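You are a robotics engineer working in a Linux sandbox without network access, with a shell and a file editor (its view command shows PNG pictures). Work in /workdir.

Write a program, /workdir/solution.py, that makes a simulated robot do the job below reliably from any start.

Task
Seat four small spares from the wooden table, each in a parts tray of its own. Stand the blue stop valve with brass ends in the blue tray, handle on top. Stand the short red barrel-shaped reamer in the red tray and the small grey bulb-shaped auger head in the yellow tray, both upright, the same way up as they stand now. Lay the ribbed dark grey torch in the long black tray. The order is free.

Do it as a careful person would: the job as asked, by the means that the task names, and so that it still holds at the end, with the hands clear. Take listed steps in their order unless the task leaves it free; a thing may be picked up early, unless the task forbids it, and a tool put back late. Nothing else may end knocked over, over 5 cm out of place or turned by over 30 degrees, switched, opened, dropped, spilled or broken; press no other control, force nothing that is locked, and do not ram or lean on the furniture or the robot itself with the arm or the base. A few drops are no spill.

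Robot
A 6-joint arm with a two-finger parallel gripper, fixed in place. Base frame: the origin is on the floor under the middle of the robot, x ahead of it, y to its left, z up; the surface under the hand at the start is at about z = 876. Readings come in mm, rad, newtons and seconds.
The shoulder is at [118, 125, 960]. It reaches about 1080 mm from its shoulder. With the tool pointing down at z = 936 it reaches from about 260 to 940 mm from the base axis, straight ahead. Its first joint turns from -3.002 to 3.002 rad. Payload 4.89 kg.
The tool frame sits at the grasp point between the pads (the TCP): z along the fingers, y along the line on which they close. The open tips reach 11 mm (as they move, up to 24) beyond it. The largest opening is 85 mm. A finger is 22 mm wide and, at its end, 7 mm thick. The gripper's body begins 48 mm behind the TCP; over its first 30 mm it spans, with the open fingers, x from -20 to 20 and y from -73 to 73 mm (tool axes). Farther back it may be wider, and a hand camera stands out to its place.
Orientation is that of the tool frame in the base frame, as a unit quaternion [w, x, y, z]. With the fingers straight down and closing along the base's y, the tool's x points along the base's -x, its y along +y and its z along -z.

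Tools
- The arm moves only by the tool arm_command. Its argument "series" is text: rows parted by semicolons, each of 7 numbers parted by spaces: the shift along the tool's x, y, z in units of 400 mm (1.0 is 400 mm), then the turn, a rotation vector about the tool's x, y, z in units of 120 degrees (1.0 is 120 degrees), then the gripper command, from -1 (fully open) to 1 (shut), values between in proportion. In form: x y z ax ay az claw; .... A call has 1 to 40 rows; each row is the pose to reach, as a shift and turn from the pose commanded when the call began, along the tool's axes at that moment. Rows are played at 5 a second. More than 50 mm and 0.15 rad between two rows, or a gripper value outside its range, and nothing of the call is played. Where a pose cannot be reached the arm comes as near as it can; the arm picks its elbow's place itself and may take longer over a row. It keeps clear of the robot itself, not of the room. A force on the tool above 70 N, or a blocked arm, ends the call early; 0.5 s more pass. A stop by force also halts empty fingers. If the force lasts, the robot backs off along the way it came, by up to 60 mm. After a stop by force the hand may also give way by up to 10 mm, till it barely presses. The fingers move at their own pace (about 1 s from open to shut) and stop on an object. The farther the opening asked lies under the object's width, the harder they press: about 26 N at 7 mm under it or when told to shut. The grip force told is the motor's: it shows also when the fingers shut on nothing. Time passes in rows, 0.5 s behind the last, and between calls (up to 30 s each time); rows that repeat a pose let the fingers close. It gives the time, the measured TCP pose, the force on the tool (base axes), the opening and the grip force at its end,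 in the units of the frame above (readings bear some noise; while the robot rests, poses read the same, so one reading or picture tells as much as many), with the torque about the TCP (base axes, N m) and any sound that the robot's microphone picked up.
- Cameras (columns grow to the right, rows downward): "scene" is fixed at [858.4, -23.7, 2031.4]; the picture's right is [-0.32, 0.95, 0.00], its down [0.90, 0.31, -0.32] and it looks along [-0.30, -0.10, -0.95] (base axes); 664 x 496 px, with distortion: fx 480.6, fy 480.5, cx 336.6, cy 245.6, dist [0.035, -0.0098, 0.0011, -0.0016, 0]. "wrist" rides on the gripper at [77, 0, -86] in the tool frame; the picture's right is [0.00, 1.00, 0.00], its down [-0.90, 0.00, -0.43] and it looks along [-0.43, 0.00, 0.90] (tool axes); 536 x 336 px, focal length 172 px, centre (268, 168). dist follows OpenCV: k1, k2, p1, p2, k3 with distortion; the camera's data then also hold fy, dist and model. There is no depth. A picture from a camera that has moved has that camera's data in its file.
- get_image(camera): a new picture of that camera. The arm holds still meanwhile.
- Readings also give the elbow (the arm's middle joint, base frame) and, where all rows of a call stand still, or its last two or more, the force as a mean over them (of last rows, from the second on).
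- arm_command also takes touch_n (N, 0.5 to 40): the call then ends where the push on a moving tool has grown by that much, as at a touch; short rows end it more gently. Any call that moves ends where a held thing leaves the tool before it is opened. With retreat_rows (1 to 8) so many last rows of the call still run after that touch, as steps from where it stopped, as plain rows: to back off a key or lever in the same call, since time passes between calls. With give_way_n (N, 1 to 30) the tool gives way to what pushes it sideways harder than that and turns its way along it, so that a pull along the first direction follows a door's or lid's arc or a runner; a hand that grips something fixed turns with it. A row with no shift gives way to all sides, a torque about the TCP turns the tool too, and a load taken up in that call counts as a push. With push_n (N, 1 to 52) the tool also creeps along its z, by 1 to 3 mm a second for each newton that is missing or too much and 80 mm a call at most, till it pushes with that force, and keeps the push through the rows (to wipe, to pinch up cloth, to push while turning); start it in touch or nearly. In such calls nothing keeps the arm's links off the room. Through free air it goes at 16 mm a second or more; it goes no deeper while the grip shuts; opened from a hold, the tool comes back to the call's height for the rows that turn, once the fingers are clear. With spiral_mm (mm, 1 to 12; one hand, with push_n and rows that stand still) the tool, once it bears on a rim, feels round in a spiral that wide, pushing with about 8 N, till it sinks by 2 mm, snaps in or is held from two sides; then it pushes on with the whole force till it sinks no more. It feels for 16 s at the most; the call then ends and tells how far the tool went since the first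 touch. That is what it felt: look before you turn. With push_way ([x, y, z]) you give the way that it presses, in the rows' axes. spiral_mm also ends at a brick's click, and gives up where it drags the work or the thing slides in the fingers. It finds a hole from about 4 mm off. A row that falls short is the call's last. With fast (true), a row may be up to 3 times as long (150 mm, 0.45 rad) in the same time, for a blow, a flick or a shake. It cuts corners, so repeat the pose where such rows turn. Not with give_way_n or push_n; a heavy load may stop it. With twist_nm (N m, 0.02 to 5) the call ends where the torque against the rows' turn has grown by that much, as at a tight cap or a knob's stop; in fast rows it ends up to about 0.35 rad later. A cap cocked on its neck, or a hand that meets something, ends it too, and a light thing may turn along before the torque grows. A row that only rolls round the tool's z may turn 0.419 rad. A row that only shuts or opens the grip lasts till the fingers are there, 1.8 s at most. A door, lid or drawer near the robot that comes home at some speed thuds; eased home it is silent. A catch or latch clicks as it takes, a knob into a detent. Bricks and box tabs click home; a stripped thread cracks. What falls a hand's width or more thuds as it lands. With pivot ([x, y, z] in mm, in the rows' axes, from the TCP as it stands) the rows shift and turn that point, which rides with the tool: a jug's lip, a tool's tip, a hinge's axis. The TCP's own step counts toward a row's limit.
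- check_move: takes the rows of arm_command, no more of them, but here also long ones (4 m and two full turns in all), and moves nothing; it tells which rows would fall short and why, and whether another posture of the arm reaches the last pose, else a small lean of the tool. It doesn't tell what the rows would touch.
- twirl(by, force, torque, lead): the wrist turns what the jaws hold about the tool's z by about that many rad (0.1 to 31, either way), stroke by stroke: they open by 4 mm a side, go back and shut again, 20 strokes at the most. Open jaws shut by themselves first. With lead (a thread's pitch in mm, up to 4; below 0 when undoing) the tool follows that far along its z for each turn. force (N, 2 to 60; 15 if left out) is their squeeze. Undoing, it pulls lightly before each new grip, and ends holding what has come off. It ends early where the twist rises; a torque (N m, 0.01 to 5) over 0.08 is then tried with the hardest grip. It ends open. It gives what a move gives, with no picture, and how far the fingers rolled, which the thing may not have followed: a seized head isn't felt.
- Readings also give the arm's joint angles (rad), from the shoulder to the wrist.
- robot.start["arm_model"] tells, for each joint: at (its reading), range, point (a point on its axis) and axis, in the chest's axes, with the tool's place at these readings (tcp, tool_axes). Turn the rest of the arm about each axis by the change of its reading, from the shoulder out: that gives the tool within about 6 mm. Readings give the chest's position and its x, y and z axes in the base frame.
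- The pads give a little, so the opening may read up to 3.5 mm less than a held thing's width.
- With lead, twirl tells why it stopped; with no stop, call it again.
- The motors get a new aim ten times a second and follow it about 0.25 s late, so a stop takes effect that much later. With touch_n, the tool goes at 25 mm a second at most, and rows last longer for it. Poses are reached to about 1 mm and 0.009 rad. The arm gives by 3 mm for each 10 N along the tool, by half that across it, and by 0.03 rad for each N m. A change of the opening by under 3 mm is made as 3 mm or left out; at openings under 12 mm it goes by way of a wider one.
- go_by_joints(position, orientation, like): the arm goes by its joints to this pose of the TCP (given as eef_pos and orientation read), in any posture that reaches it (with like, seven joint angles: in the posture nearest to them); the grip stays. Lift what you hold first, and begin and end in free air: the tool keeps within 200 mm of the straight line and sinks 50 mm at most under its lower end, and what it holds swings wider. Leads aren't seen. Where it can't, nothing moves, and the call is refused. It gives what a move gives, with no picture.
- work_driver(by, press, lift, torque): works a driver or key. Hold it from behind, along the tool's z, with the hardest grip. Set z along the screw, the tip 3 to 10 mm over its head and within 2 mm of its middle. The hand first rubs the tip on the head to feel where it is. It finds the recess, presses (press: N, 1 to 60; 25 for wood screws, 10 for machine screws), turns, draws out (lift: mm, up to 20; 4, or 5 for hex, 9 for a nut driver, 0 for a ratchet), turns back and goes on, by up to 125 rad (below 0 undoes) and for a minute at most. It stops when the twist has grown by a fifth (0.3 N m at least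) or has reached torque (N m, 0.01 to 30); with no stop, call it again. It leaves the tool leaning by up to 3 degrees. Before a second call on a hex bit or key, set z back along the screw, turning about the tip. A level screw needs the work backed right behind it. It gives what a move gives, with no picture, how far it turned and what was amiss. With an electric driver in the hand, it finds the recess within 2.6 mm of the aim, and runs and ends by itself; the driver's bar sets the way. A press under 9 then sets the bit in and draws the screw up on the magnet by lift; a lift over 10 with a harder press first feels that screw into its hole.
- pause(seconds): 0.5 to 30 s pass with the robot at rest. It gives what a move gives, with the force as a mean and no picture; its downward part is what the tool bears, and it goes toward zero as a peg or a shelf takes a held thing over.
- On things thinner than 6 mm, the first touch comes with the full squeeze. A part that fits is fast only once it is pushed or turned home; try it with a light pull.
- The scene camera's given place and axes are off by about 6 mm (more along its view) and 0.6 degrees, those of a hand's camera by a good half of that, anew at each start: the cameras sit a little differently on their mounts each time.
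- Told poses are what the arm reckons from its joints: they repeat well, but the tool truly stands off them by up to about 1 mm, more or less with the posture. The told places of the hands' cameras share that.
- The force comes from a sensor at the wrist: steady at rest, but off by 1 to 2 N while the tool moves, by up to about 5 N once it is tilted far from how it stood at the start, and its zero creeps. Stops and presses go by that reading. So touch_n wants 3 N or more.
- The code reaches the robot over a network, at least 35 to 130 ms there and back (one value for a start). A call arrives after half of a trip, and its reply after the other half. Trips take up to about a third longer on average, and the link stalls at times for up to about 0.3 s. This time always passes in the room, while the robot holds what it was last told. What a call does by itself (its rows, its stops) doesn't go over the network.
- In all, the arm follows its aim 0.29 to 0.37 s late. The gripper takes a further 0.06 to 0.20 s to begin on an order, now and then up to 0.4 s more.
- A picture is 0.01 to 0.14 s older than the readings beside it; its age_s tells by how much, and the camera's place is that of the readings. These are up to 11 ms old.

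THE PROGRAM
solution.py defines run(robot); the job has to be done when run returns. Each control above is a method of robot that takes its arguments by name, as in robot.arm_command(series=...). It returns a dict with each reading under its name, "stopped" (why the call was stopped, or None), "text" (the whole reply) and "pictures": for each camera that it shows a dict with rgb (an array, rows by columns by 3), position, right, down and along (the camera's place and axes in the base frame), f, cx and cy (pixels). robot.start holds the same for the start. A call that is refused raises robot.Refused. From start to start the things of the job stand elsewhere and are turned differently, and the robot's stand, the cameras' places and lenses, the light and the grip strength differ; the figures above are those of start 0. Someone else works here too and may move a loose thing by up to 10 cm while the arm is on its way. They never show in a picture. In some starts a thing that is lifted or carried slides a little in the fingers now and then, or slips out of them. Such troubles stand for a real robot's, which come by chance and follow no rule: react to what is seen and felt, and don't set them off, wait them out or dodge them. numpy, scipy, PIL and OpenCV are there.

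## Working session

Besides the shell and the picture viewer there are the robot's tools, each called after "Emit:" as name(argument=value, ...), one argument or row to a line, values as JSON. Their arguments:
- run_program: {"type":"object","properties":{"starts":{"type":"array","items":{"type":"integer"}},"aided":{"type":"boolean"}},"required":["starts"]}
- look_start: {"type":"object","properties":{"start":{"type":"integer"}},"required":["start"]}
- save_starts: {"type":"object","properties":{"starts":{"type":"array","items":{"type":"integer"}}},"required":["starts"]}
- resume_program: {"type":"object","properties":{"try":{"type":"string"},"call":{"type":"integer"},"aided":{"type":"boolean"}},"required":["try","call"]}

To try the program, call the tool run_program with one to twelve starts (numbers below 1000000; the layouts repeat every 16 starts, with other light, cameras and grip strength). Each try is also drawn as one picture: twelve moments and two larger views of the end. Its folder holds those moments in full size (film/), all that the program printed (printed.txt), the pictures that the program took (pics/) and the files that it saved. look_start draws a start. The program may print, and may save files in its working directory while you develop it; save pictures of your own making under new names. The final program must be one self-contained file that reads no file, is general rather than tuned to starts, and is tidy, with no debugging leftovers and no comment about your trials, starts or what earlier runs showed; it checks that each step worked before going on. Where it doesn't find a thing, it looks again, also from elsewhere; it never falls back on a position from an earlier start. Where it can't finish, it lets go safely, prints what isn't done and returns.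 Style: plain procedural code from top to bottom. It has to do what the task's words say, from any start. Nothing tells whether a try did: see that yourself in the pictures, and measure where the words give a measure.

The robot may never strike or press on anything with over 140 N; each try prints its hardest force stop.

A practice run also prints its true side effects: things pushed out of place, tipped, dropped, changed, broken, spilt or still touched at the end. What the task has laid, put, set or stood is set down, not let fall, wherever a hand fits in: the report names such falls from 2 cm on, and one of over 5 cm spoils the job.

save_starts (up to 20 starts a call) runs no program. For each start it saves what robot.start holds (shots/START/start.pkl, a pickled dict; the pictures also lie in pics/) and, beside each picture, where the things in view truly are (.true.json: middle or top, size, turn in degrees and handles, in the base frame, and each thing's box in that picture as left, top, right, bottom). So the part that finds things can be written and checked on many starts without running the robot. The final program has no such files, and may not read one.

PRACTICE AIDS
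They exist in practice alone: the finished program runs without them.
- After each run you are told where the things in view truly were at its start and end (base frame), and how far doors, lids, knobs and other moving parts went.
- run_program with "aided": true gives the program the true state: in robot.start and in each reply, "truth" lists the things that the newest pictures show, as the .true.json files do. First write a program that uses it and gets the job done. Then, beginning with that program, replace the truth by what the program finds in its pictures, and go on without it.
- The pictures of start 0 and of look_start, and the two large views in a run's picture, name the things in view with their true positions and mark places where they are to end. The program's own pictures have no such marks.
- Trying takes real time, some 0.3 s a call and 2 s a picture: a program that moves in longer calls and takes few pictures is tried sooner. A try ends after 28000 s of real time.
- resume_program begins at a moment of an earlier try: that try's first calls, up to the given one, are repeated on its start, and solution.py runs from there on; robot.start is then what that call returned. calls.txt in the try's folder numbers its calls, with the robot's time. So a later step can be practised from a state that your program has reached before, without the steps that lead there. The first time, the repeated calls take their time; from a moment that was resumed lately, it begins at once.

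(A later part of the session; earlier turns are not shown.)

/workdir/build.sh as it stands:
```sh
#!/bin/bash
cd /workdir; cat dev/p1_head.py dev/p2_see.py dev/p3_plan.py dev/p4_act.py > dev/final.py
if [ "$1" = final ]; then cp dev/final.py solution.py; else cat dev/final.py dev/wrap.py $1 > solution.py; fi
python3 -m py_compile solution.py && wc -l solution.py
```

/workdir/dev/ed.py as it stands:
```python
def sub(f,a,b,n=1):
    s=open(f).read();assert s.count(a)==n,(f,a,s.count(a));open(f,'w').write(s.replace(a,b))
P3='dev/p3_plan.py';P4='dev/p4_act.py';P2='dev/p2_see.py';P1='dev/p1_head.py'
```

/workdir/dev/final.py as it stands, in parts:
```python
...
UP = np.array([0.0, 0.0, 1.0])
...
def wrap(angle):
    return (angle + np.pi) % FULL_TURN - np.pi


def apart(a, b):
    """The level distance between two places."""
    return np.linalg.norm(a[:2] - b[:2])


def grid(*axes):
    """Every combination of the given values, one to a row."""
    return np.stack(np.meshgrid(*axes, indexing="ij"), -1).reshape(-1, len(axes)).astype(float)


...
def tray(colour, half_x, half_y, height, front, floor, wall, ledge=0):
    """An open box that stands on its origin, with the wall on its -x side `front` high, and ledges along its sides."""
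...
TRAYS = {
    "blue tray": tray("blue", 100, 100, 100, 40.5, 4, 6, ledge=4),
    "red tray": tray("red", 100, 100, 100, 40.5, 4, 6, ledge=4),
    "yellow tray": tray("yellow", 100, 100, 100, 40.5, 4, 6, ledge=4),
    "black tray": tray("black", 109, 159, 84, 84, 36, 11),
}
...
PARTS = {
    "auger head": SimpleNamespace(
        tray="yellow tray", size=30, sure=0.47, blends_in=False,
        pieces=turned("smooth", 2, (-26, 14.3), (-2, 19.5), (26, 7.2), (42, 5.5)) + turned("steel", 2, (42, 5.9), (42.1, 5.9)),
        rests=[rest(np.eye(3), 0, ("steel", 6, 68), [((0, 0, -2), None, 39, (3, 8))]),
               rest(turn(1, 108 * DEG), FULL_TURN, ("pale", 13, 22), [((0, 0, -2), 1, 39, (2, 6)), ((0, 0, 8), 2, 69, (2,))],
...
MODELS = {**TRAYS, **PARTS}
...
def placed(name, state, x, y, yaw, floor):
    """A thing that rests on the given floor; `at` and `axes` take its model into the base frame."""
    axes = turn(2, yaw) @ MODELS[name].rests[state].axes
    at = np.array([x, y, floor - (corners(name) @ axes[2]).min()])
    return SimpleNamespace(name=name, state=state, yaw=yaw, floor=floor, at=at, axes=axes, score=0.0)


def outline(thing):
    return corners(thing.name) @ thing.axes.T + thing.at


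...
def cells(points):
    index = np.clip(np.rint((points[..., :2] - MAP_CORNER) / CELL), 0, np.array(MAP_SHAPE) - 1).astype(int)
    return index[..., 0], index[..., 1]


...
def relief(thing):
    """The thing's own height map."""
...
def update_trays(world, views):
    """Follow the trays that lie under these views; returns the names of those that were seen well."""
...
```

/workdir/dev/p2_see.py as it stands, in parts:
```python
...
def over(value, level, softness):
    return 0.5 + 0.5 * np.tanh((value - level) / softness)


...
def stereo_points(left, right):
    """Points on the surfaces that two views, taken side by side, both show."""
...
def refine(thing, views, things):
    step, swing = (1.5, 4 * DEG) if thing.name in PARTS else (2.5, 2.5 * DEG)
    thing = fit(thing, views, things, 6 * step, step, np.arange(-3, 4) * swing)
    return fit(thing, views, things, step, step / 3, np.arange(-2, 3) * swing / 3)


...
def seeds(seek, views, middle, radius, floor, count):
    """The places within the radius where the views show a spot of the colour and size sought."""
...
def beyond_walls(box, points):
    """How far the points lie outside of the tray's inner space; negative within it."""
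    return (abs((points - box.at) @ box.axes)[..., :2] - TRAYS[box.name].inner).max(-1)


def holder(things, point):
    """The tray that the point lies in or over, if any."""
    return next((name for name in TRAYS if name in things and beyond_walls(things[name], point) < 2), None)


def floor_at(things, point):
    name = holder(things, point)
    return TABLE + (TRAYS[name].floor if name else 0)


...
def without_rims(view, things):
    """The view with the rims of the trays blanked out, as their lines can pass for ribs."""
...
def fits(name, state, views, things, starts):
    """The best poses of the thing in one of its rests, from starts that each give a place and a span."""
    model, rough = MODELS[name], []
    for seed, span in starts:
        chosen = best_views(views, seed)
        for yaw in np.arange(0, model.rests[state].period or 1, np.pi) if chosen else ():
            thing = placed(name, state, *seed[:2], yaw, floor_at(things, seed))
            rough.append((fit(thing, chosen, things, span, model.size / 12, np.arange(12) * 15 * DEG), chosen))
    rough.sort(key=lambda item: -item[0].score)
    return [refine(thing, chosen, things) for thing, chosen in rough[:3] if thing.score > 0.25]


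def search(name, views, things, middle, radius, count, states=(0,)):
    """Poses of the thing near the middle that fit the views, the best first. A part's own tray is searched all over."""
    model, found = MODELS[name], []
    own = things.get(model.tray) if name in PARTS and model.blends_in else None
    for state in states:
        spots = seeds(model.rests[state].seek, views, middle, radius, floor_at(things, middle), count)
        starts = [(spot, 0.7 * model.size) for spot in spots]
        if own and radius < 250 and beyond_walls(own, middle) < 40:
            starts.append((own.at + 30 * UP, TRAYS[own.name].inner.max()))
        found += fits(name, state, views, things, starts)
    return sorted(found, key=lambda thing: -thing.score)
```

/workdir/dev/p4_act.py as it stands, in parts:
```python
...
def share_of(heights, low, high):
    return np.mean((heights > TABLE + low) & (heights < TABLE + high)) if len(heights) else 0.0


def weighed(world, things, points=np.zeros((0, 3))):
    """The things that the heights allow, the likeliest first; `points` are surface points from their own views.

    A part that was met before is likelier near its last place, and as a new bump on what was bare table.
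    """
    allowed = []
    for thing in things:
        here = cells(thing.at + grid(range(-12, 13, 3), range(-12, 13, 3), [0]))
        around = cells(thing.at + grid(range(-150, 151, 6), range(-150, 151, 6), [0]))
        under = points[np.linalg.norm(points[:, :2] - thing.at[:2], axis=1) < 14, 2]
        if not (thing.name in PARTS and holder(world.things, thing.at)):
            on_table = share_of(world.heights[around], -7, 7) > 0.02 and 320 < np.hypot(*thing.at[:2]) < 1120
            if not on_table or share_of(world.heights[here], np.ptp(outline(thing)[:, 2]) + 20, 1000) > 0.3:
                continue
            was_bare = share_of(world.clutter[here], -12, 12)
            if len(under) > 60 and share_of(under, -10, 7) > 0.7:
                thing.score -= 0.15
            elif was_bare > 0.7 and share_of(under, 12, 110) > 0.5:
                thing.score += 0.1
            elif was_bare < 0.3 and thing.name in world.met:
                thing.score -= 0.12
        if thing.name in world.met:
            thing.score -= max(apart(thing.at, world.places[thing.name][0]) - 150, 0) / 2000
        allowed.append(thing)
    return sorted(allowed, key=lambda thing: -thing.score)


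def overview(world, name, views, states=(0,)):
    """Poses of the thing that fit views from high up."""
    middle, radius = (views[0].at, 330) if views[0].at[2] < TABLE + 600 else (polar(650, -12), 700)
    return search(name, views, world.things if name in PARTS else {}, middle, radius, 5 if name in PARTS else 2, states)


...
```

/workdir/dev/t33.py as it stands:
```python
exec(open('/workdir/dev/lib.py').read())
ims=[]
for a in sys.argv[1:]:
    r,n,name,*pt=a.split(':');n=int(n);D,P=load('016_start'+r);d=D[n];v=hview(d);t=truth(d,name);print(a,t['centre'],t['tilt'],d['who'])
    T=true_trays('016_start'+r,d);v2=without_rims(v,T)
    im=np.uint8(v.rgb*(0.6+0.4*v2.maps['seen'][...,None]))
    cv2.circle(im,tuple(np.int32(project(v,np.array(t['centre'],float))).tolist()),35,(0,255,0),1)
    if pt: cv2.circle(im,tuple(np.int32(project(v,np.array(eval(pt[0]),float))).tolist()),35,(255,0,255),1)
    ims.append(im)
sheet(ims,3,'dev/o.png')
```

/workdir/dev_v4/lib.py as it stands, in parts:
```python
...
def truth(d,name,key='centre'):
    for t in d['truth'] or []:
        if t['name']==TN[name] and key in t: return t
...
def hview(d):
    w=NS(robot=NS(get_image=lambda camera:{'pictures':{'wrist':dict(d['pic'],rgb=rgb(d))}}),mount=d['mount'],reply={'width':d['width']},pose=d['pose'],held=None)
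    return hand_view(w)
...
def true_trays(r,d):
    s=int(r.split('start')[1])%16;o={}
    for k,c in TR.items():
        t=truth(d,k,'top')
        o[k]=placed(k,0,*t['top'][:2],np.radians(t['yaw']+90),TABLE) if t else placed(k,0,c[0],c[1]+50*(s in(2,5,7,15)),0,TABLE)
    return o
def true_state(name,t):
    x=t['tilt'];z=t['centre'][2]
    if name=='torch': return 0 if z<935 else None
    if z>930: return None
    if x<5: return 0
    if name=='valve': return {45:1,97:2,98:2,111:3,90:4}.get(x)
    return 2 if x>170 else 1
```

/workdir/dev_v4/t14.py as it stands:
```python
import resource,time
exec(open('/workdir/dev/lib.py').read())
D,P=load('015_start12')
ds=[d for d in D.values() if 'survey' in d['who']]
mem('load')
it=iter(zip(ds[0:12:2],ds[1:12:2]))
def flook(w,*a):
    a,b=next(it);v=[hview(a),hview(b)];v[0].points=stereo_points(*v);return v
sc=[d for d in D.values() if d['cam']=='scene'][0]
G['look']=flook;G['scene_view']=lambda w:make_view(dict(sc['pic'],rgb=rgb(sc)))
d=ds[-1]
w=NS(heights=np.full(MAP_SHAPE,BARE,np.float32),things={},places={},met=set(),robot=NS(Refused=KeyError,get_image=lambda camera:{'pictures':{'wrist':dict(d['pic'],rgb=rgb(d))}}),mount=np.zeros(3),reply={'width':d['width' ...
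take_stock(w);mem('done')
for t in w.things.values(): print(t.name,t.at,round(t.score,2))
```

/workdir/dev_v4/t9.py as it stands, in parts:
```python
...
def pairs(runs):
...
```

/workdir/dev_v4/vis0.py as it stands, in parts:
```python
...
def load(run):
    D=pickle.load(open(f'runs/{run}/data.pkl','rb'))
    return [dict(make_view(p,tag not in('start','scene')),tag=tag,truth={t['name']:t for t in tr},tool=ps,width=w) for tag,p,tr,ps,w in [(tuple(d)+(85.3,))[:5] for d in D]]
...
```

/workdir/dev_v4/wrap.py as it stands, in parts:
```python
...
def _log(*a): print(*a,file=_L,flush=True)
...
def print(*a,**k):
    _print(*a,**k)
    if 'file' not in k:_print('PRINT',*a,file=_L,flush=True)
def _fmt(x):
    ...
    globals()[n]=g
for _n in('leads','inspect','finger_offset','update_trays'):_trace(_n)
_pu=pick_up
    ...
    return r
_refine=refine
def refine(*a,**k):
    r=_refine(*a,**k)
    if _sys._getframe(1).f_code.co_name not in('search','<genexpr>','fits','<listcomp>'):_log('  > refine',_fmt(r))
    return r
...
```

View /workdir/dev/o.png

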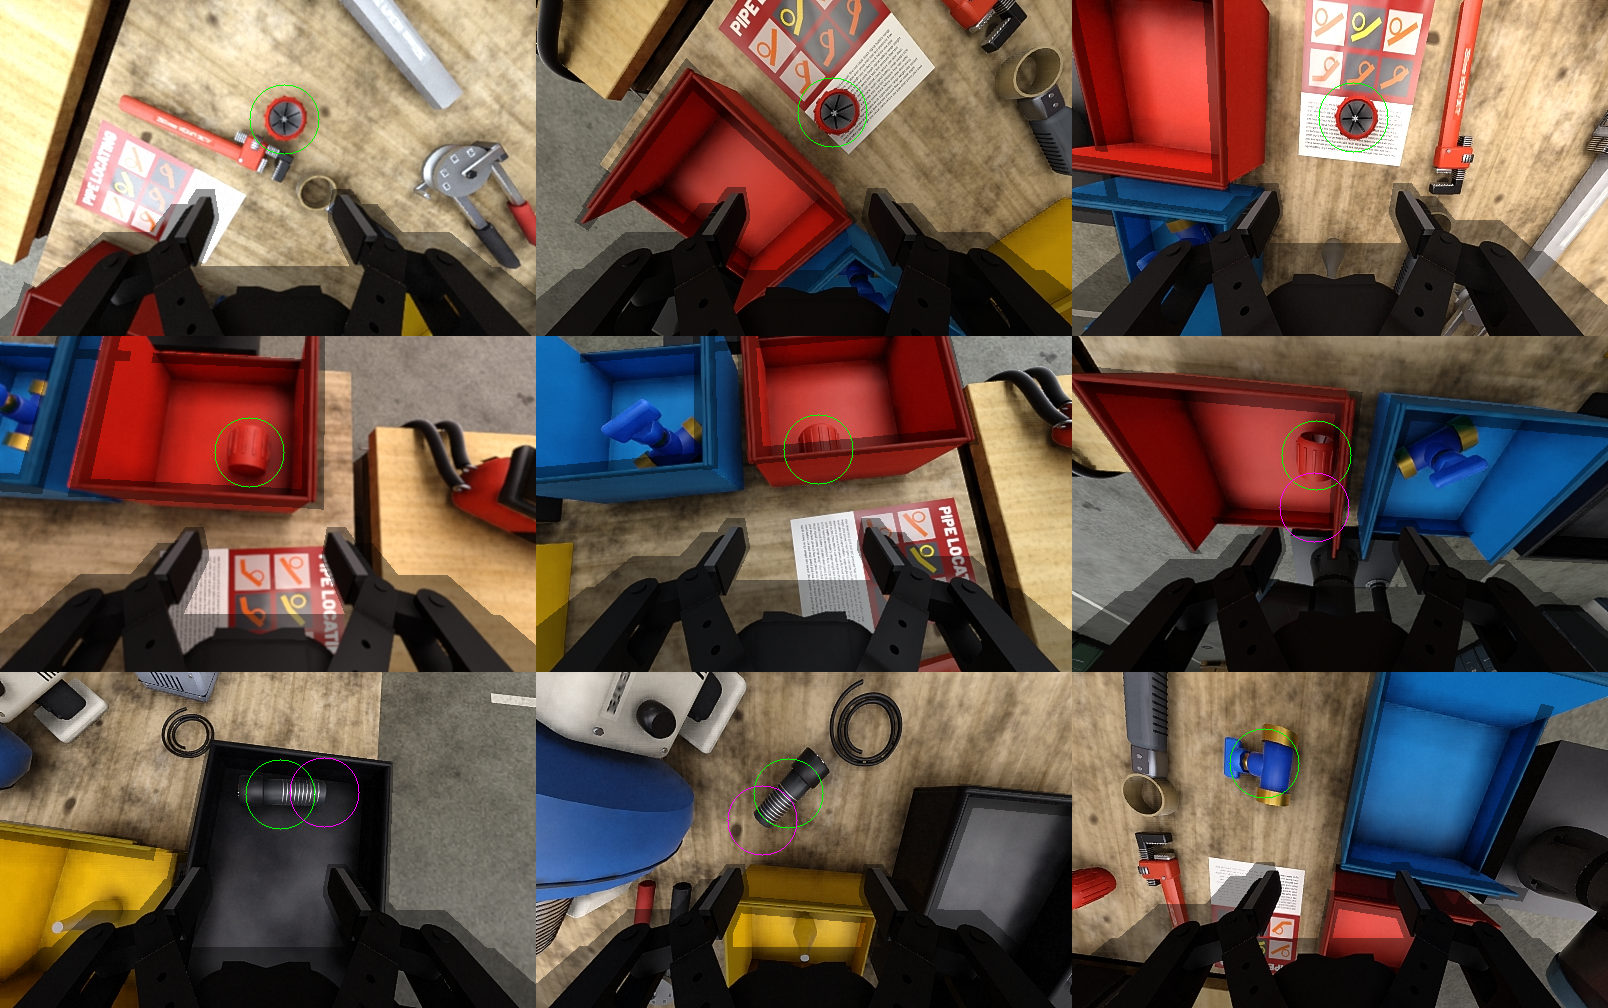

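```bash
cd /workdir; cat > dev/t34.py <<'E'
from t12 import *
for r,n,name in (('016_start26',120,'reamer'),('016_start37',174,'reamer'),('016_start9',265,'reamer'),('016_start27',160,'reamer'),('016_start39',109,'valve')):
    D,P=load(r);d=D[n];t=truth(d,name);vs=[hview(d),hview(D[n+2])];T=true_trays(r,d)
    vs=[without_rims(v,T) for v in vs];mid=np.r_[(vs[0].at+vs[1].at)[:2]/2,896]
    f=search(name,vs,T,mid,190,5,range(len(PARTS[name].rests)))
    print(r,n,t['centre'],t['yaw'],[(p.state,p.at,round(float(p.score),2)) for p in f[:4]])
    pts=stereo_points(*[hview(d),hview(D[n+2])]);under=pts[np.linalg.norm(pts[:,:2]-f[0].at[:2],axis=1)<14,2];print('  under',len(under),np.percentile(under,[10,50,90]) if len(under) else '')
    print('  ',[l.strip()[:330] for l in open(f'/workdir/runs/{r}/log.txt').read().split(f'\n{n+2} IMG')[1].split('\n')[:8] if '> search' in l or '> inspect' in l])
E
python3 dev/t34.py
```

```text
016_start26 120 [863.0, 54.0, 901.0] 88.0 [(1, array([804.5,  77.8, 901.5]), 0.37), (1, array([804. ,  78.8, 901.5]), 0.33)]
  under 285 [892.7 895.9 898.3]
   ['> search [reamer s1 0.35 at [804.4  77.7 901.5] yaw 94 err [-58.6  23.7] z901 t0 | reamer s1 0.32 at [804.4  79.2 901.5] yaw 270 err [-58.6  25.2] z901 t0]', '> inspect reamer None']
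016_start37 174 [591.0, 144.0, 901.0] 102.0 [(1, array([591. , 152. , 901.5]), 0.4), (1, array([590.3, 258.8, 901.5]), 0.37), (1, array([444.3, 283.7, 901.5]), 0.36), (0, array([588. , 198. , 901.1]), 0.3)]
  under 266 [901.9 917.6 925.8]
   ['> search [reamer s0 0.84 at [592.1 142.8 901.1] yaw 0 err [ 1.1 -1.2] z901 t0 | reamer s2 0.43 at [591.6 141.8 901.1] yaw 0 err [ 0.6 -2.2] z901 t0 | reamer s1 0.41 at [592.1 153.8 901.5] yaw -1 err [1.1 9.8] z901 t0 | reamer s1 0.38 at [443.1 284.3 901.5] yaw 90 err [-147.9  140.3] z901 t0]', '> inspect reamer reamer s0 0.94 at [592.1 142.8 901.1] yaw 0 err [ 1.1 -1.2] z901 t0']
016_start9 265 [645.0, 99.0, 901.0] -50.0 [(1, array([795.1,  80.5, 901.5]), 0.44), (1, array([645.6, 103.9, 901.5]), 0.43), (1, array([796.1,  77.5, 901.5]), 0.4)]
  under 290 [894.9 897.1 903.5]
   ['> search [reamer s1 0.43 at [795.2  80.3 901.5] yaw 97 err [150.2 -18.7] z901 t0 | reamer s1 0.42 at [646.7 106.7 901.5] yaw 3 err [1.7 7.7] z901 t0 | reamer s1 0.39 at [645.7 106.7 901.5] yaw 187 err [0.7 7.7] z901 t0]']
016_start27 160 [449.0, 145.0, 907.0] -92.0 [(1, array([585.6, 245.7, 901.5]), 0.41), (1, array([354. ,  54. , 905.5]), 0.4), (1, array([353. ,  54.5, 905.5]), 0.39), (2, array([450.5, 148. , 905.1]), 0.38)]
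  under 0 
   ['> inspect reamer reamer s1 0.60 at [448.8 144.5 905.5] yaw -3 err [-0.2 -0.5] z907 t90']
016_start39 109 [633.0, -68.0, 897.0] 88.0 [(2, array([616.5, -64.7, 897.8]), 0.66), (0, array([618.9, -64.7, 898. ]), 0.56), (0, array([618.9, -65.2, 898. ]), 0.55), (1, array([618.9, -64.8, 898. ]), 0.49)]
  under 384 [899.9 906.2 911.1]
   ['> search [valve s2 0.66 at [616.6 -64.8 897.8] yaw 89 err [-16.4   3.2] z897 t98 | valve s0 0.55 at [618.9 -64.6 898. ] yaw 89 err [-14.1   3.4] z897 t98 | valve s0 0.55 at [618.9 -65.1 898. ] yaw 87 err [-14.1   2.9] z897 t98 | valve s1 0.50 at [618.9 -64.8 898. ] yaw 89 err [-14.1   3.2] z897 t98]', '> inspect valve valve s2 0.76 at [616.6 -64.8 897.8] yaw 89 err [-16.4   3.2] z897 t98']
```

```bash
cd /workdir; python3 - <<'E'
exec(open('dev/ed.py').read())
sub(P2,'''    """Poses of the thing near the middle that fit the views, the best first. A part's own tray is searched all over."""
    model, found = MODELS[name], []
    own = things.get(model.tray) if name in PARTS and model.blends_in else None
    for state in states:
        spots = seeds(model.rests[state].seek, views, middle, radius, floor_at(things, middle), count)
        starts = [(spot, 0.7 * model.size) for spot in spots]
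        if own and radius < 250 and beyond_walls(own, middle) < 40:
            starts.append((own.at + 30 * UP, TRAYS[own.name].inner.max()))
''','''    """Poses of the thing near the middle that fit the views, the best first.

    In close views a round part is also tried at every place, and any part all over its own tray.
    """
    model, found = MODELS[name], []
    close = name in PARTS and radius < 250
    own = things.get(model.tray) if close and model.blends_in else None
    for state in states:
        spots = seeds(model.rests[state].seek, views, middle, radius, floor_at(things, middle), count)
        starts = [(spot, 0.7 * model.size) for spot in spots]
        if close and not model.rests[state].period:
            starts += [(middle + offset, 45) for offset in grid((-90, 0, 90), (-90, 0, 90), [0])]
        if own and beyond_walls(own, middle) < 40:
            starts.append((own.at + 30 * UP, TRAYS[own.name].inner.max()))
''')
E
./build.sh >/dev/null; cat > dev/t35.py <<'E'
from t12 import *
RES={'015_start1':2,'015_start12':2.2,'015_start14':2,'015_start15':1,'015_start18':1.5,'015_start19':6.3,'015_start21':6.3,'015_start24':.5,'015_start4':2.7,'015_start7':1.2,'016_start22':3,'016_start26':3.3,'016_start27':2,'016_start29':1.8,'016_start32':2.2,'016_start34':1.5,'016_start35':2.2,'016_start37':2,'016_start39':-2.3,'016_start9':4.8}
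def one(c):
    r,n,name=c;D,P=load(r);d=D[n];t=truth(d,name);vs=[hview(dict(x,mount=x['mount']+RES[r]*np.array([0,-.27,.96]))) for x in(d,D[n+2])];T=true_trays(r,d);st=true_state(name,t)
    pts=stereo_points(*vs);t0=time.time();vs=[without_rims(v,T) for v in vs];mid=np.r_[(vs[0].at+vs[1].at)[:2]/2,896]
    f=search(name,vs,T,mid,190,5,range(len(PARTS[name].rests)))
    o=[]
    for p in f:
        u=pts[np.linalg.norm(pts[:,:2]-p.at[:2],axis=1)<14,2];top=outline(p)[:,2].max()
        o.append((p.state,np.linalg.norm((p.at-t['centre'])[:2]),p.score,holder(T,p.at) or 'table',len(u),int((abs(u-top+8)<12).sum()),int((u<p.floor+8).sum()),p.at))
    return (name,st,holder(T,np.array(t['centre'])) or 'table',r,n,o,time.time()-t0)
if __name__=='__main__':
    runs=[r for r in RES]
    C=[c for c in pairs(runs) if c[2][:5] in sys.argv[1]];print(len(C))
    pickle.dump(Pool(2).map(one,C,1),open('/tmp/t35.pkl','wb'))
E
time python3 dev/t35.py reame,auger,torch
```

```text
236
Still running in the background as job /tmp/bash_jobs.1000/5d967f076952 (pid 14475).
```

```bash
cd /workdir; cat > /tmp/ev3.py <<'E'
import pickle,numpy as np
np.set_printoptions(precision=0,suppress=True,linewidth=200)
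R=pickle.load(open('/tmp/t35.pkl','rb'));K={}
for x in R:K.setdefault(x[:3],[]).append(x)
for k,v in sorted(K.items()):
    g=[max([o for o in x[5] if o[0]==x[1] and o[1]<14],key=lambda o:o[2],default=None) for x in v]
    s=[o[2] if o else 0 for o in g];gg=[o for o in g if o]
    print(k,len(v),'true',np.percentile(s,[0,10,50,100])*100,'n',np.percentile([o[4] for o in gg],[0,10,50]),'top',np.percentile([o[5] for o in gg],[0,10,25,50]),'low',np.percentile([o[6] for o in gg],[50,90,100]),'t %.1f'%np.mean([x[6] for x in v]),[(x[3][4:],x[4]) for x,o in zip(v,g) if not o])
F={}
for x in R:
    for o in x[5]:
        if o[1]>(70 if x[0]=='torch' else 40) and o[2]>.36:F.setdefault((x[0],o[0],o[3]),[]).append((*o,x[3][4:],x[4]))
for k,v in sorted(F.items()):
    v.sort(key=lambda o:-o[2]);print('FALSE',k,len(v),[(round(float(o[2]),2),o[4],o[5],o[6],o[8][5:],o[9],o[7][:2].round().tolist()) for o in v[:3]],'max top',max(o[5] for o in v))
E
python3 /tmp/ev3.py
```

```text
('auger head', 0, 'table') 31 true [56. 60. 64. 68.] n [110. 159. 212.] top [105. 156. 184. 209.] low [ 0.  5. 11.] t 3.2 []
('auger head', 0, 'yellow tray') 26 true [50. 53. 57. 62.] n [197. 206. 228.] top [189. 202. 207. 214.] low [0. 0. 0.] t 2.8 []
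('auger head', 1, 'table') 23 true [45. 50. 60. 66.] n [ 69. 225. 344.] top [ 48. 176. 218. 273.] low [ 0.  2. 38.] t 3.6 []
('auger head', 1, 'yellow tray') 13 true [39. 42. 58. 62.] n [ 85. 212. 264.] top [  0.  45. 140. 194.] low [  0.  20. 211.] t 3.1 []
('reamer', 0, 'red tray') 29 true [61. 64. 67. 73.] n [132. 220. 362.] top [106. 137. 172. 196.] low [0. 0. 0.] t 9.4 []
('reamer', 0, 'table') 35 true [ 0. 81. 86. 92.] n [165. 231. 304.] top [ 88. 133. 163. 198.] low [0. 0. 0.] t 4.9 [('start32', 67)]
('reamer', 1, 'red tray') 15 true [ 0.  0. 58. 78.] n [ 16.  30. 365.] top [  8.  16.  45. 361.] low [0. 0. 0.] t 9.5 [('start27', 160), ('start32', 122), ('start32', 140), ('start9', 214)]
('reamer', 1, 'table') 4 true [59. 63. 79. 95.] n [190. 198. 236.] top [184. 192. 205. 232.] low [0. 0. 0.] t 4.1 []
('reamer', 2, 'table') 2 true [64. 65. 69. 73.] n [0. 0. 0.] top [0. 0. 0. 0.] low [0. 0. 0.] t 4.9 []
('torch', 0, 'black tray') 34 true [37. 45. 50. 60.] n [261. 306. 354.] top [142. 237. 260. 310.] low [0. 0. 5.] t 3.4 []
('torch', 0, 'table') 24 true [57. 72. 77. 81.] n [254. 300. 354.] top [119. 235. 286. 312.] low [ 0.  1. 46.] t 2.8 []
FALSE ('auger head', 1, 'table') 43 [(0.47, 211, 113, 8, '27', 42, [788.0, -186.0]), (0.46, 290, 0, 1, '18', 51, [987.0, -368.0]), (0.46, 192, 151, 7, '27', 42, [792.0, -171.0])] max top 423
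FALSE ('reamer', 0, 'table') 1 [(0.41, 235, 0, 235, '27', 160, [586.0, 200.0])] max top 0
FALSE ('reamer', 1, 'red tray') 66 [(0.54, 0, 0, 0, '32', 192, [355.0, 46.0]), (0.54, 296, 0, 54, '32', 176, [354.0, 41.0]), (0.51, 227, 0, 46, '32', 160, [353.0, 45.0])] max top 49
FALSE ('reamer', 1, 'table') 36 [(0.55, 169, 0, 22, '27', 142, [761.0, 202.0]), (0.55, 183, 0, 18, '27', 142, [762.0, 202.0]), (0.55, 748, 0, 205, '27', 190, [788.0, 69.0])] max top 0
FALSE ('reamer', 2, 'red tray') 21 [(0.41, 5, 5, 0, '32', 140, [480.0, 81.0]), (0.4, 45, 0, 7, '32', 156, [370.0, 45.0]), (0.4, 46, 0, 8, '32', 156, [369.0, 45.0])] max top 6
FALSE ('torch', 0, 'table') 4 [(0.47, 10, 0, 10, '32', 231, [278.0, -271.0]), (0.43, 553, 175, 18, '35', 140, [626.0, -749.0]), (0.4, 562, 107, 13, '9', 311, [627.0, -751.0])] max top 175
```

```bash
cd /workdir; python3 - <<'E'
exec(open('dev/ed.py').read())
s=open(P4).read();a=s.index('def weighed(');b=s.index('def overview(')
s=s[:a]+'''def support(thing, points):
    """1 if the surface points over the thing's middle lie on it, -1 if they lie at other heights, 0 if they are few."""
    under = points[np.linalg.norm(points[:, :2] - thing.at[:2], axis=1) < 14]
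    if len(under) < 60:
        return 0
    on_it = abs(under[:, 2] + 6 - relief(thing)[cells(under)]) < 12
    return 1 if on_it.sum() > 60 else -1 if on_it.mean() < 0.1 else 0


def weighed(world, things, points=np.zeros((0, 3))):
    """The things that the heights allow, the likeliest first; `points` are surface points from their own views.

    A part that was met before is likelier near its last place, and as a new bump in a tray or on what was bare table.
    """
    allowed = []
    for thing in things:
        here = cells(thing.at + grid(range(-12, 13, 3), range(-12, 13, 3), [0]))
        around = cells(thing.at + grid(range(-150, 151, 6), range(-150, 151, 6), [0]))
        was_bare = 1
        if not (thing.name in PARTS and holder(world.things, thing.at)):
            on_table = share_of(world.heights[around], -7, 7) > 0.02 and 320 < np.hypot(*thing.at[:2]) < 1120
            if not on_table or share_of(world.heights[here], np.ptp(outline(thing)[:, 2]) + 20, 1000) > 0.3:
                continue
            was_bare = share_of(world.clutter[here], -12, 12)
        backing = support(thing, points)
        if backing < 0 or was_bare < 0.3 and thing.name in world.met:
            thing.score -= 0.13
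        elif backing > 0 and was_bare > 0.7:
            thing.score += 0.1
        if thing.name in world.met:
            thing.score -= max(apart(thing.at, world.places[thing.name][0]) - 150, 0) / 2000
        allowed.append(thing)
    return sorted(allowed, key=lambda thing: -thing.score)


'''+s[b:]
open(P4,'w').write(s)
sub('dev/t35.py',"int((u<p.floor+8).sum())","support(p,pts)")
E
./build.sh >/dev/null; python3 dev/t33.py 32:67:reamer 9:214:reamer 32:140:reamer; time python3 dev/t35.py reame,auger,torch,valve
```

```text
32:67:reamer [894.0, 3.0, 901.0] 0 hand_view<look<close_views<inspect
9:214:reamer [382.0, 172.0, 906.0] 90 hand_view<look<close_views<inspect
32:140:reamer [446.0, 42.0, 907.0] 90 hand_view<look<close_views<inspect
315
Still running in the background as job /tmp/bash_jobs.1000/3e7e9dd8c7f5 (pid 14534).
```

View /workdir/dev/o.png

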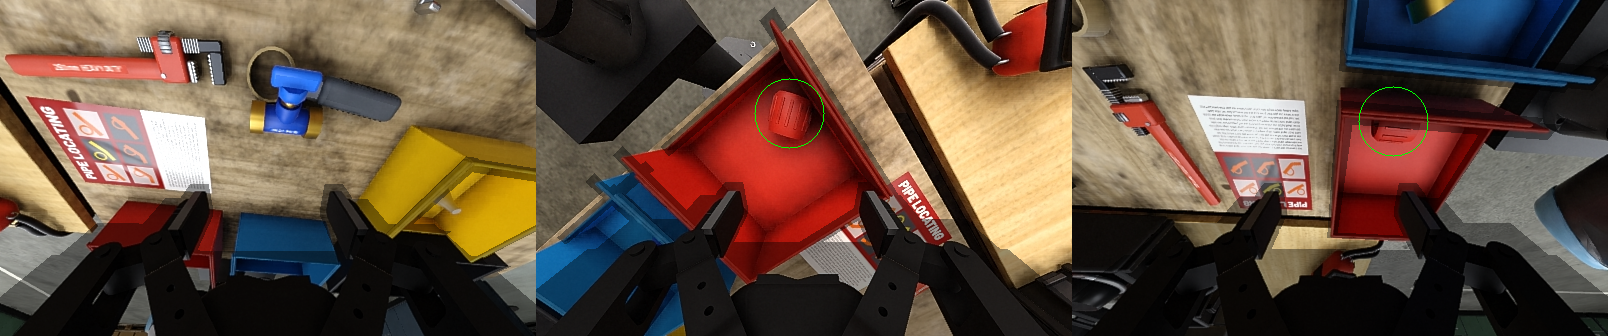

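```bash
cd /workdir; cat > /tmp/ev3.py <<'E'
import pickle,numpy as np
np.set_printoptions(precision=0,suppress=True,linewidth=200)
R=pickle.load(open('/tmp/t35.pkl','rb'));K={}
for x in R:K.setdefault(x[:3],[]).append(x)
for k,v in sorted(K.items()):
    g=[max([o for o in x[5] if o[0]==x[1] and o[1]<18],key=lambda o:o[2],default=None) for x in v]
    s=[o[2] if o else 0 for o in g];gg=[o for o in g if o]
    print(k,len(v),'true',np.percentile(s,[0,10,50,100])*100,'support -/0/+',[sum(o[6]==q for o in gg) for q in(-1,0,1)],'t %.1f'%np.mean([x[6] for x in v]),[(x[3][4:],x[4]) for x,o in zip(v,g) if not o or o[6]<0])
    adj=lambda o:o[2]+{-1:-.13,0:0,1:.1}[o[6]]
    for x,o in zip(v,g):
        w=[q for q in x[5] if q[0]!=x[1] and q[1]<50]
        if o and w and max(map(adj,w))>adj(o)-.03:print('    rival',x[3],x[4],round(o[2],2),o[6],[(q[0],round(float(q[2]),2),q[6]) for q in w[:2]])
F={}
for x in R:
    for o in x[5]:
        if o[1]>(70 if x[0]=='torch' else 40) and o[2]>.3:F.setdefault((x[0],o[0],o[3]),[]).append((*o,x[3][4:],x[4]))
for k,v in sorted(F.items()):
    print('FALSE',k,len(v),[max([(round(float(o[2]),2),o[8][5:],o[9]) for o in v if o[6]==q],default=None) for q in(-1,0,1)])
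E
python3 /tmp/ev3.py; cat > dev/t36.py <<'E'
exec(open('/workdir/dev/lib.py').read())
r,n='016_start9',214;D,P=load(r);d=D[n];t=truth(d,'reamer');print(t);vs=[hview(dict(x,mount=x['mount']+4.8*np.array([0,-.27,.96]))) for x in(d,D[n+2])];T=true_trays(r,d)
print(T['red tray'].at,T['red tray'].yaw)
vs=[without_rims(v,T) for v in vs]
for yaw in range(0,360,30):
    p=placed('reamer',1,*t['centre'][:2],np.radians(yaw),880);a=refine(p,vs,T);b=refine(p,vs,{});print(yaw,a.at,round(a.score,2),b.at,round(b.score,2),np.degrees(b.yaw).round())
E
python3 dev/t36.py
```

```text
('auger head', 0, 'table') 31 true [56. 60. 64. 68.] support -/0/+ [0, 0, 31] t 2.8 []
('auger head', 0, 'yellow tray') 26 true [50. 53. 57. 62.] support -/0/+ [0, 0, 26] t 2.4 []
('auger head', 1, 'table') 23 true [45. 50. 60. 66.] support -/0/+ [0, 1, 22] t 3.0 []
('auger head', 1, 'yellow tray') 13 true [39. 42. 58. 62.] support -/0/+ [1, 2, 10] t 2.6 [('start18', 55)]
    rival 015_start18 55 0.39 -1 [(0, 0.29, 0), (0, 0.29, 0)]
('reamer', 0, 'red tray') 29 true [61. 64. 67. 73.] support -/0/+ [0, 0, 29] t 7.6 []
('reamer', 0, 'table') 35 true [ 0. 81. 86. 92.] support -/0/+ [0, 0, 34] t 4.0 [('start32', 67)]
('reamer', 1, 'red tray') 15 true [ 0.  0. 58. 78.] support -/0/+ [0, 3, 8] t 7.3 [('start27', 160), ('start32', 122), ('start32', 140), ('start9', 214)]
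('reamer', 1, 'table') 4 true [59. 63. 79. 95.] support -/0/+ [0, 0, 4] t 3.3 []
('reamer', 2, 'table') 2 true [64. 65. 69. 73.] support -/0/+ [0, 2, 0] t 3.6 []
('torch', 0, 'black tray') 34 true [37. 45. 50. 60.] support -/0/+ [0, 0, 34] t 2.8 []
('torch', 0, 'table') 24 true [57. 72. 77. 81.] support -/0/+ [0, 0, 24] t 2.4 []
('valve', 0, 'blue tray') 33 true [ 0. 46. 51. 59.] support -/0/+ [0, 1, 31] t 13.4 [('start32', 140)]
('valve', 0, 'table') 31 true [51. 57. 60. 67.] support -/0/+ [0, 0, 31] t 6.7 []
('valve', 2, 'blue tray') 2 true [58. 58. 59. 60.] support -/0/+ [0, 1, 1] t 13.9 []
('valve', 2, 'table') 13 true [56. 61. 68. 70.] support -/0/+ [0, 0, 13] t 10.6 []
FALSE ('auger head', 0, 'black tray') 2 [None, (0.31, '9', 100), None]
FALSE ('auger head', 0, 'table') 12 [None, (0.35, '37', 46), None]
FALSE ('auger head', 1, 'table') 96 [(0.46, '18', 51), (0.41, '12', 28), (0.47, '27', 42)]
FALSE ('reamer', 0, 'table') 19 [(0.41, '27', 160), (0.34, '1', 83), None]
FALSE ('reamer', 1, 'red tray') 88 [(0.54, '32', 176), (0.54, '32', 192), None]
FALSE ('reamer', 1, 'table') 62 [(0.55, '27', 190), (0.41, '27', 160), None]
FALSE ('reamer', 2, 'red tray') 109 [(0.34, '37', 190), (0.41, '32', 140), None]
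FALSE ('reamer', 2, 'table') 1 [None, (0.3, '32', 136), None]
FALSE ('torch', 0, 'black tray') 4 [(0.3, '37', 235), (0.33, '22', 247), None]
FALSE ('torch', 0, 'table') 4 [(0.4, '37', 194), (0.47, '32', 231), (0.43, '35', 140)]
FALSE ('valve', 3, 'table') 2 [(0.32, '19', 112), None, None]
FALSE ('valve', 4, 'table') 6 [None, (0.32, '4', 115), None]
{'name': 'hand reamer', 'centre': [382.0, 172.0, 906.0], 'size': [51.0, 51.0, 50.0], 'yaw': 134.0, 'tilt': 90, 'foot_top_z': [880.0, 931.0]}
[418. 111. 876.] 0.0
0 [384.  181.  905.5] 0.4 [386.5 182.5 905.5] 0.4 -11.0
30 [372.  166.5 905.5] 0.27 [372.  166.5 905.5] 0.27 37.0
60 [375.  163.5 905.5] 0.29 [375.  163.5 905.5] 0.29 71.0
90 [388.  179.5 905.5] 0.43 [388.  179.5 905.5] 0.43 101.0
120 [384.5 171.5 905.5] 0.65 [384.5 171.5 905.5] 0.65 127.0
150 [382.  169.5 905.5] 0.52 [382.  169.5 905.5] 0.52 139.0
180 [382.5 180.5 905.5] 0.4 [384.5 182.5 905.5] 0.4 168.0
210 [372.  164.5 905.5] 0.26 [378.5 182.5 905.5] 0.27 202.0
240 [373.  161.5 905.5] 0.28 [374.5 179.5 905.5] 0.27 228.0
270 [389.  173.5 905.5] 0.44 [389.  173.5 905.5] 0.44 285.0
300 [384.5 171.5 905.5] 0.63 [384.5 171.5 905.5] 0.63 308.0
330 [383.  170.  905.5] 0.56 [383.  170.  905.5] 0.56 315.0
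```

```bash
cd /workdir; python3 - <<'E'
exec(open('dev/ed.py').read())
sub(P2,'''        if close and not model.rests[state].period:
            starts += [(middle + offset, 45) for offset in grid((-90, 0, 90), (-90, 0, 90), [0])]
        if own and beyond_walls(own, middle) < 40:
            starts.append((own.at + 30 * UP, TRAYS[own.name].inner.max()))
''','''        if own and beyond_walls(own, middle) < 40:
            x, y = (TRAYS[own.name].inner - 20) / 2
            starts += [(own.at + own.axes @ quarter, max(x, y)) for quarter in grid((-x, x), (-y, y), [30])]
        elif close and not model.rests[state].period:
            starts += [(middle + offset, 45) for offset in grid((-90, 0, 90), (-90, 0, 90), [0])]
''')
sub(P2,"in rough[:3] if","in rough[:4] if")
sub('dev/t35.py',"if c[2][:5] in sys.argv[1]];","if c[2][:5] in sys.argv[1] and (len(sys.argv)<3 or eval(sys.argv[2]))];")
E
./build.sh >/dev/null; time python3 dev/t35.py reame,torch,valve "c[2]=='reamer' or c[1]%3==0"; python3 /tmp/ev3.py
```

```text
128
('reamer', 0, 'red tray') 29 true [60. 64. 66. 73.] support -/0/+ [0, 0, 29] t 6.9 []
('reamer', 0, 'table') 35 true [ 0. 81. 86. 92.] support -/0/+ [0, 0, 34] t 4.3 [('start32', 67)]
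('reamer', 1, 'red tray') 15 true [ 0.  0. 62. 77.] support -/0/+ [0, 3, 9] t 6.3 [('start27', 160), ('start32', 122), ('start32', 140)]
('reamer', 1, 'table') 4 true [59. 63. 79. 95.] support -/0/+ [0, 0, 4] t 3.4 []
('reamer', 2, 'table') 2 true [64. 65. 69. 73.] support -/0/+ [0, 2, 0] t 4.0 []
('torch', 0, 'black tray') 11 true [38. 44. 48. 53.] support -/0/+ [0, 0, 11] t 3.7 []
('torch', 0, 'table') 9 true [73. 73. 76. 79.] support -/0/+ [0, 0, 9] t 2.6 []
('valve', 0, 'blue tray') 4 true [49. 50. 54. 58.] support -/0/+ [0, 1, 3] t 15.4 []
('valve', 0, 'table') 15 true [51. 56. 59. 65.] support -/0/+ [0, 0, 15] t 6.0 []
('valve', 2, 'table') 4 true [65. 65. 67. 70.] support -/0/+ [0, 0, 4] t 10.1 []
FALSE ('reamer', 0, 'table') 10 [(0.35, '9', 269), (0.31, '9', 246), None]
FALSE ('reamer', 1, 'red tray') 145 [(0.54, '32', 176), (0.57, '32', 192), None]
FALSE ('reamer', 1, 'table') 76 [(0.61, '27', 190), (0.39, '18', 232), None]
FALSE ('reamer', 2, 'red tray') 119 [(0.34, '37', 190), (0.41, '32', 140), None]
FALSE ('reamer', 2, 'table') 6 [None, (0.35, '35', 136), None]
FALSE ('torch', 0, 'table') 8 [None, (0.47, '32', 231), (0.44, '27', 225)]
real	6m27.628s
user	12m43.371s
sys	0m1.666s
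```

```bash
cd /workdir; python3 - <<'E'
exec(open('dev/ed.py').read())
sub(P2,"        elif close and not model.rests[state].period:","        if close and not model.rests[state].period:")
sub('dev/wrap.py',"not in('search','<genexpr>','fits','<listcomp>')","not in('search','<genexpr>','fits','<listcomp>','update_trays')")
sub('dev/wrap.py',"_refine=refine\n","_ut=update_trays\ndef update_trays(w,v):\n    r=_ut(w,v);_log('  > trays',_fmt([w.things[n] for n in r]));return r\n_refine=refine\n")
sub('dev/wrap.py',"'finger_offset','update_trays')","'finger_offset')")
E
./build.sh dev/x_stress.py; python3 dev/t14.py; python3 -m pyflakes dev/final.py 2>&1 | head
```

```text
1426 solution.py
load 104 104 0.6
done 293 200 47.3
blue tray [ 424.1 -121.8  876. ] 0.88
red tray [415.8 101.9 876. ] 0.71
yellow tray [ 671.6 -364.3  876. ] 0.79
black tray [ 432.9 -441.7  876. ] 0.8
auger head [635.8 -29.1 902. ] 0.57
valve [892.5 -61.8 898. ] 0.67
reamer [873.1  55.7 901.1] 0.86
torch [ 710.1 -587.2  895.5] 0.65
python3.13: No module named pyflakes
```

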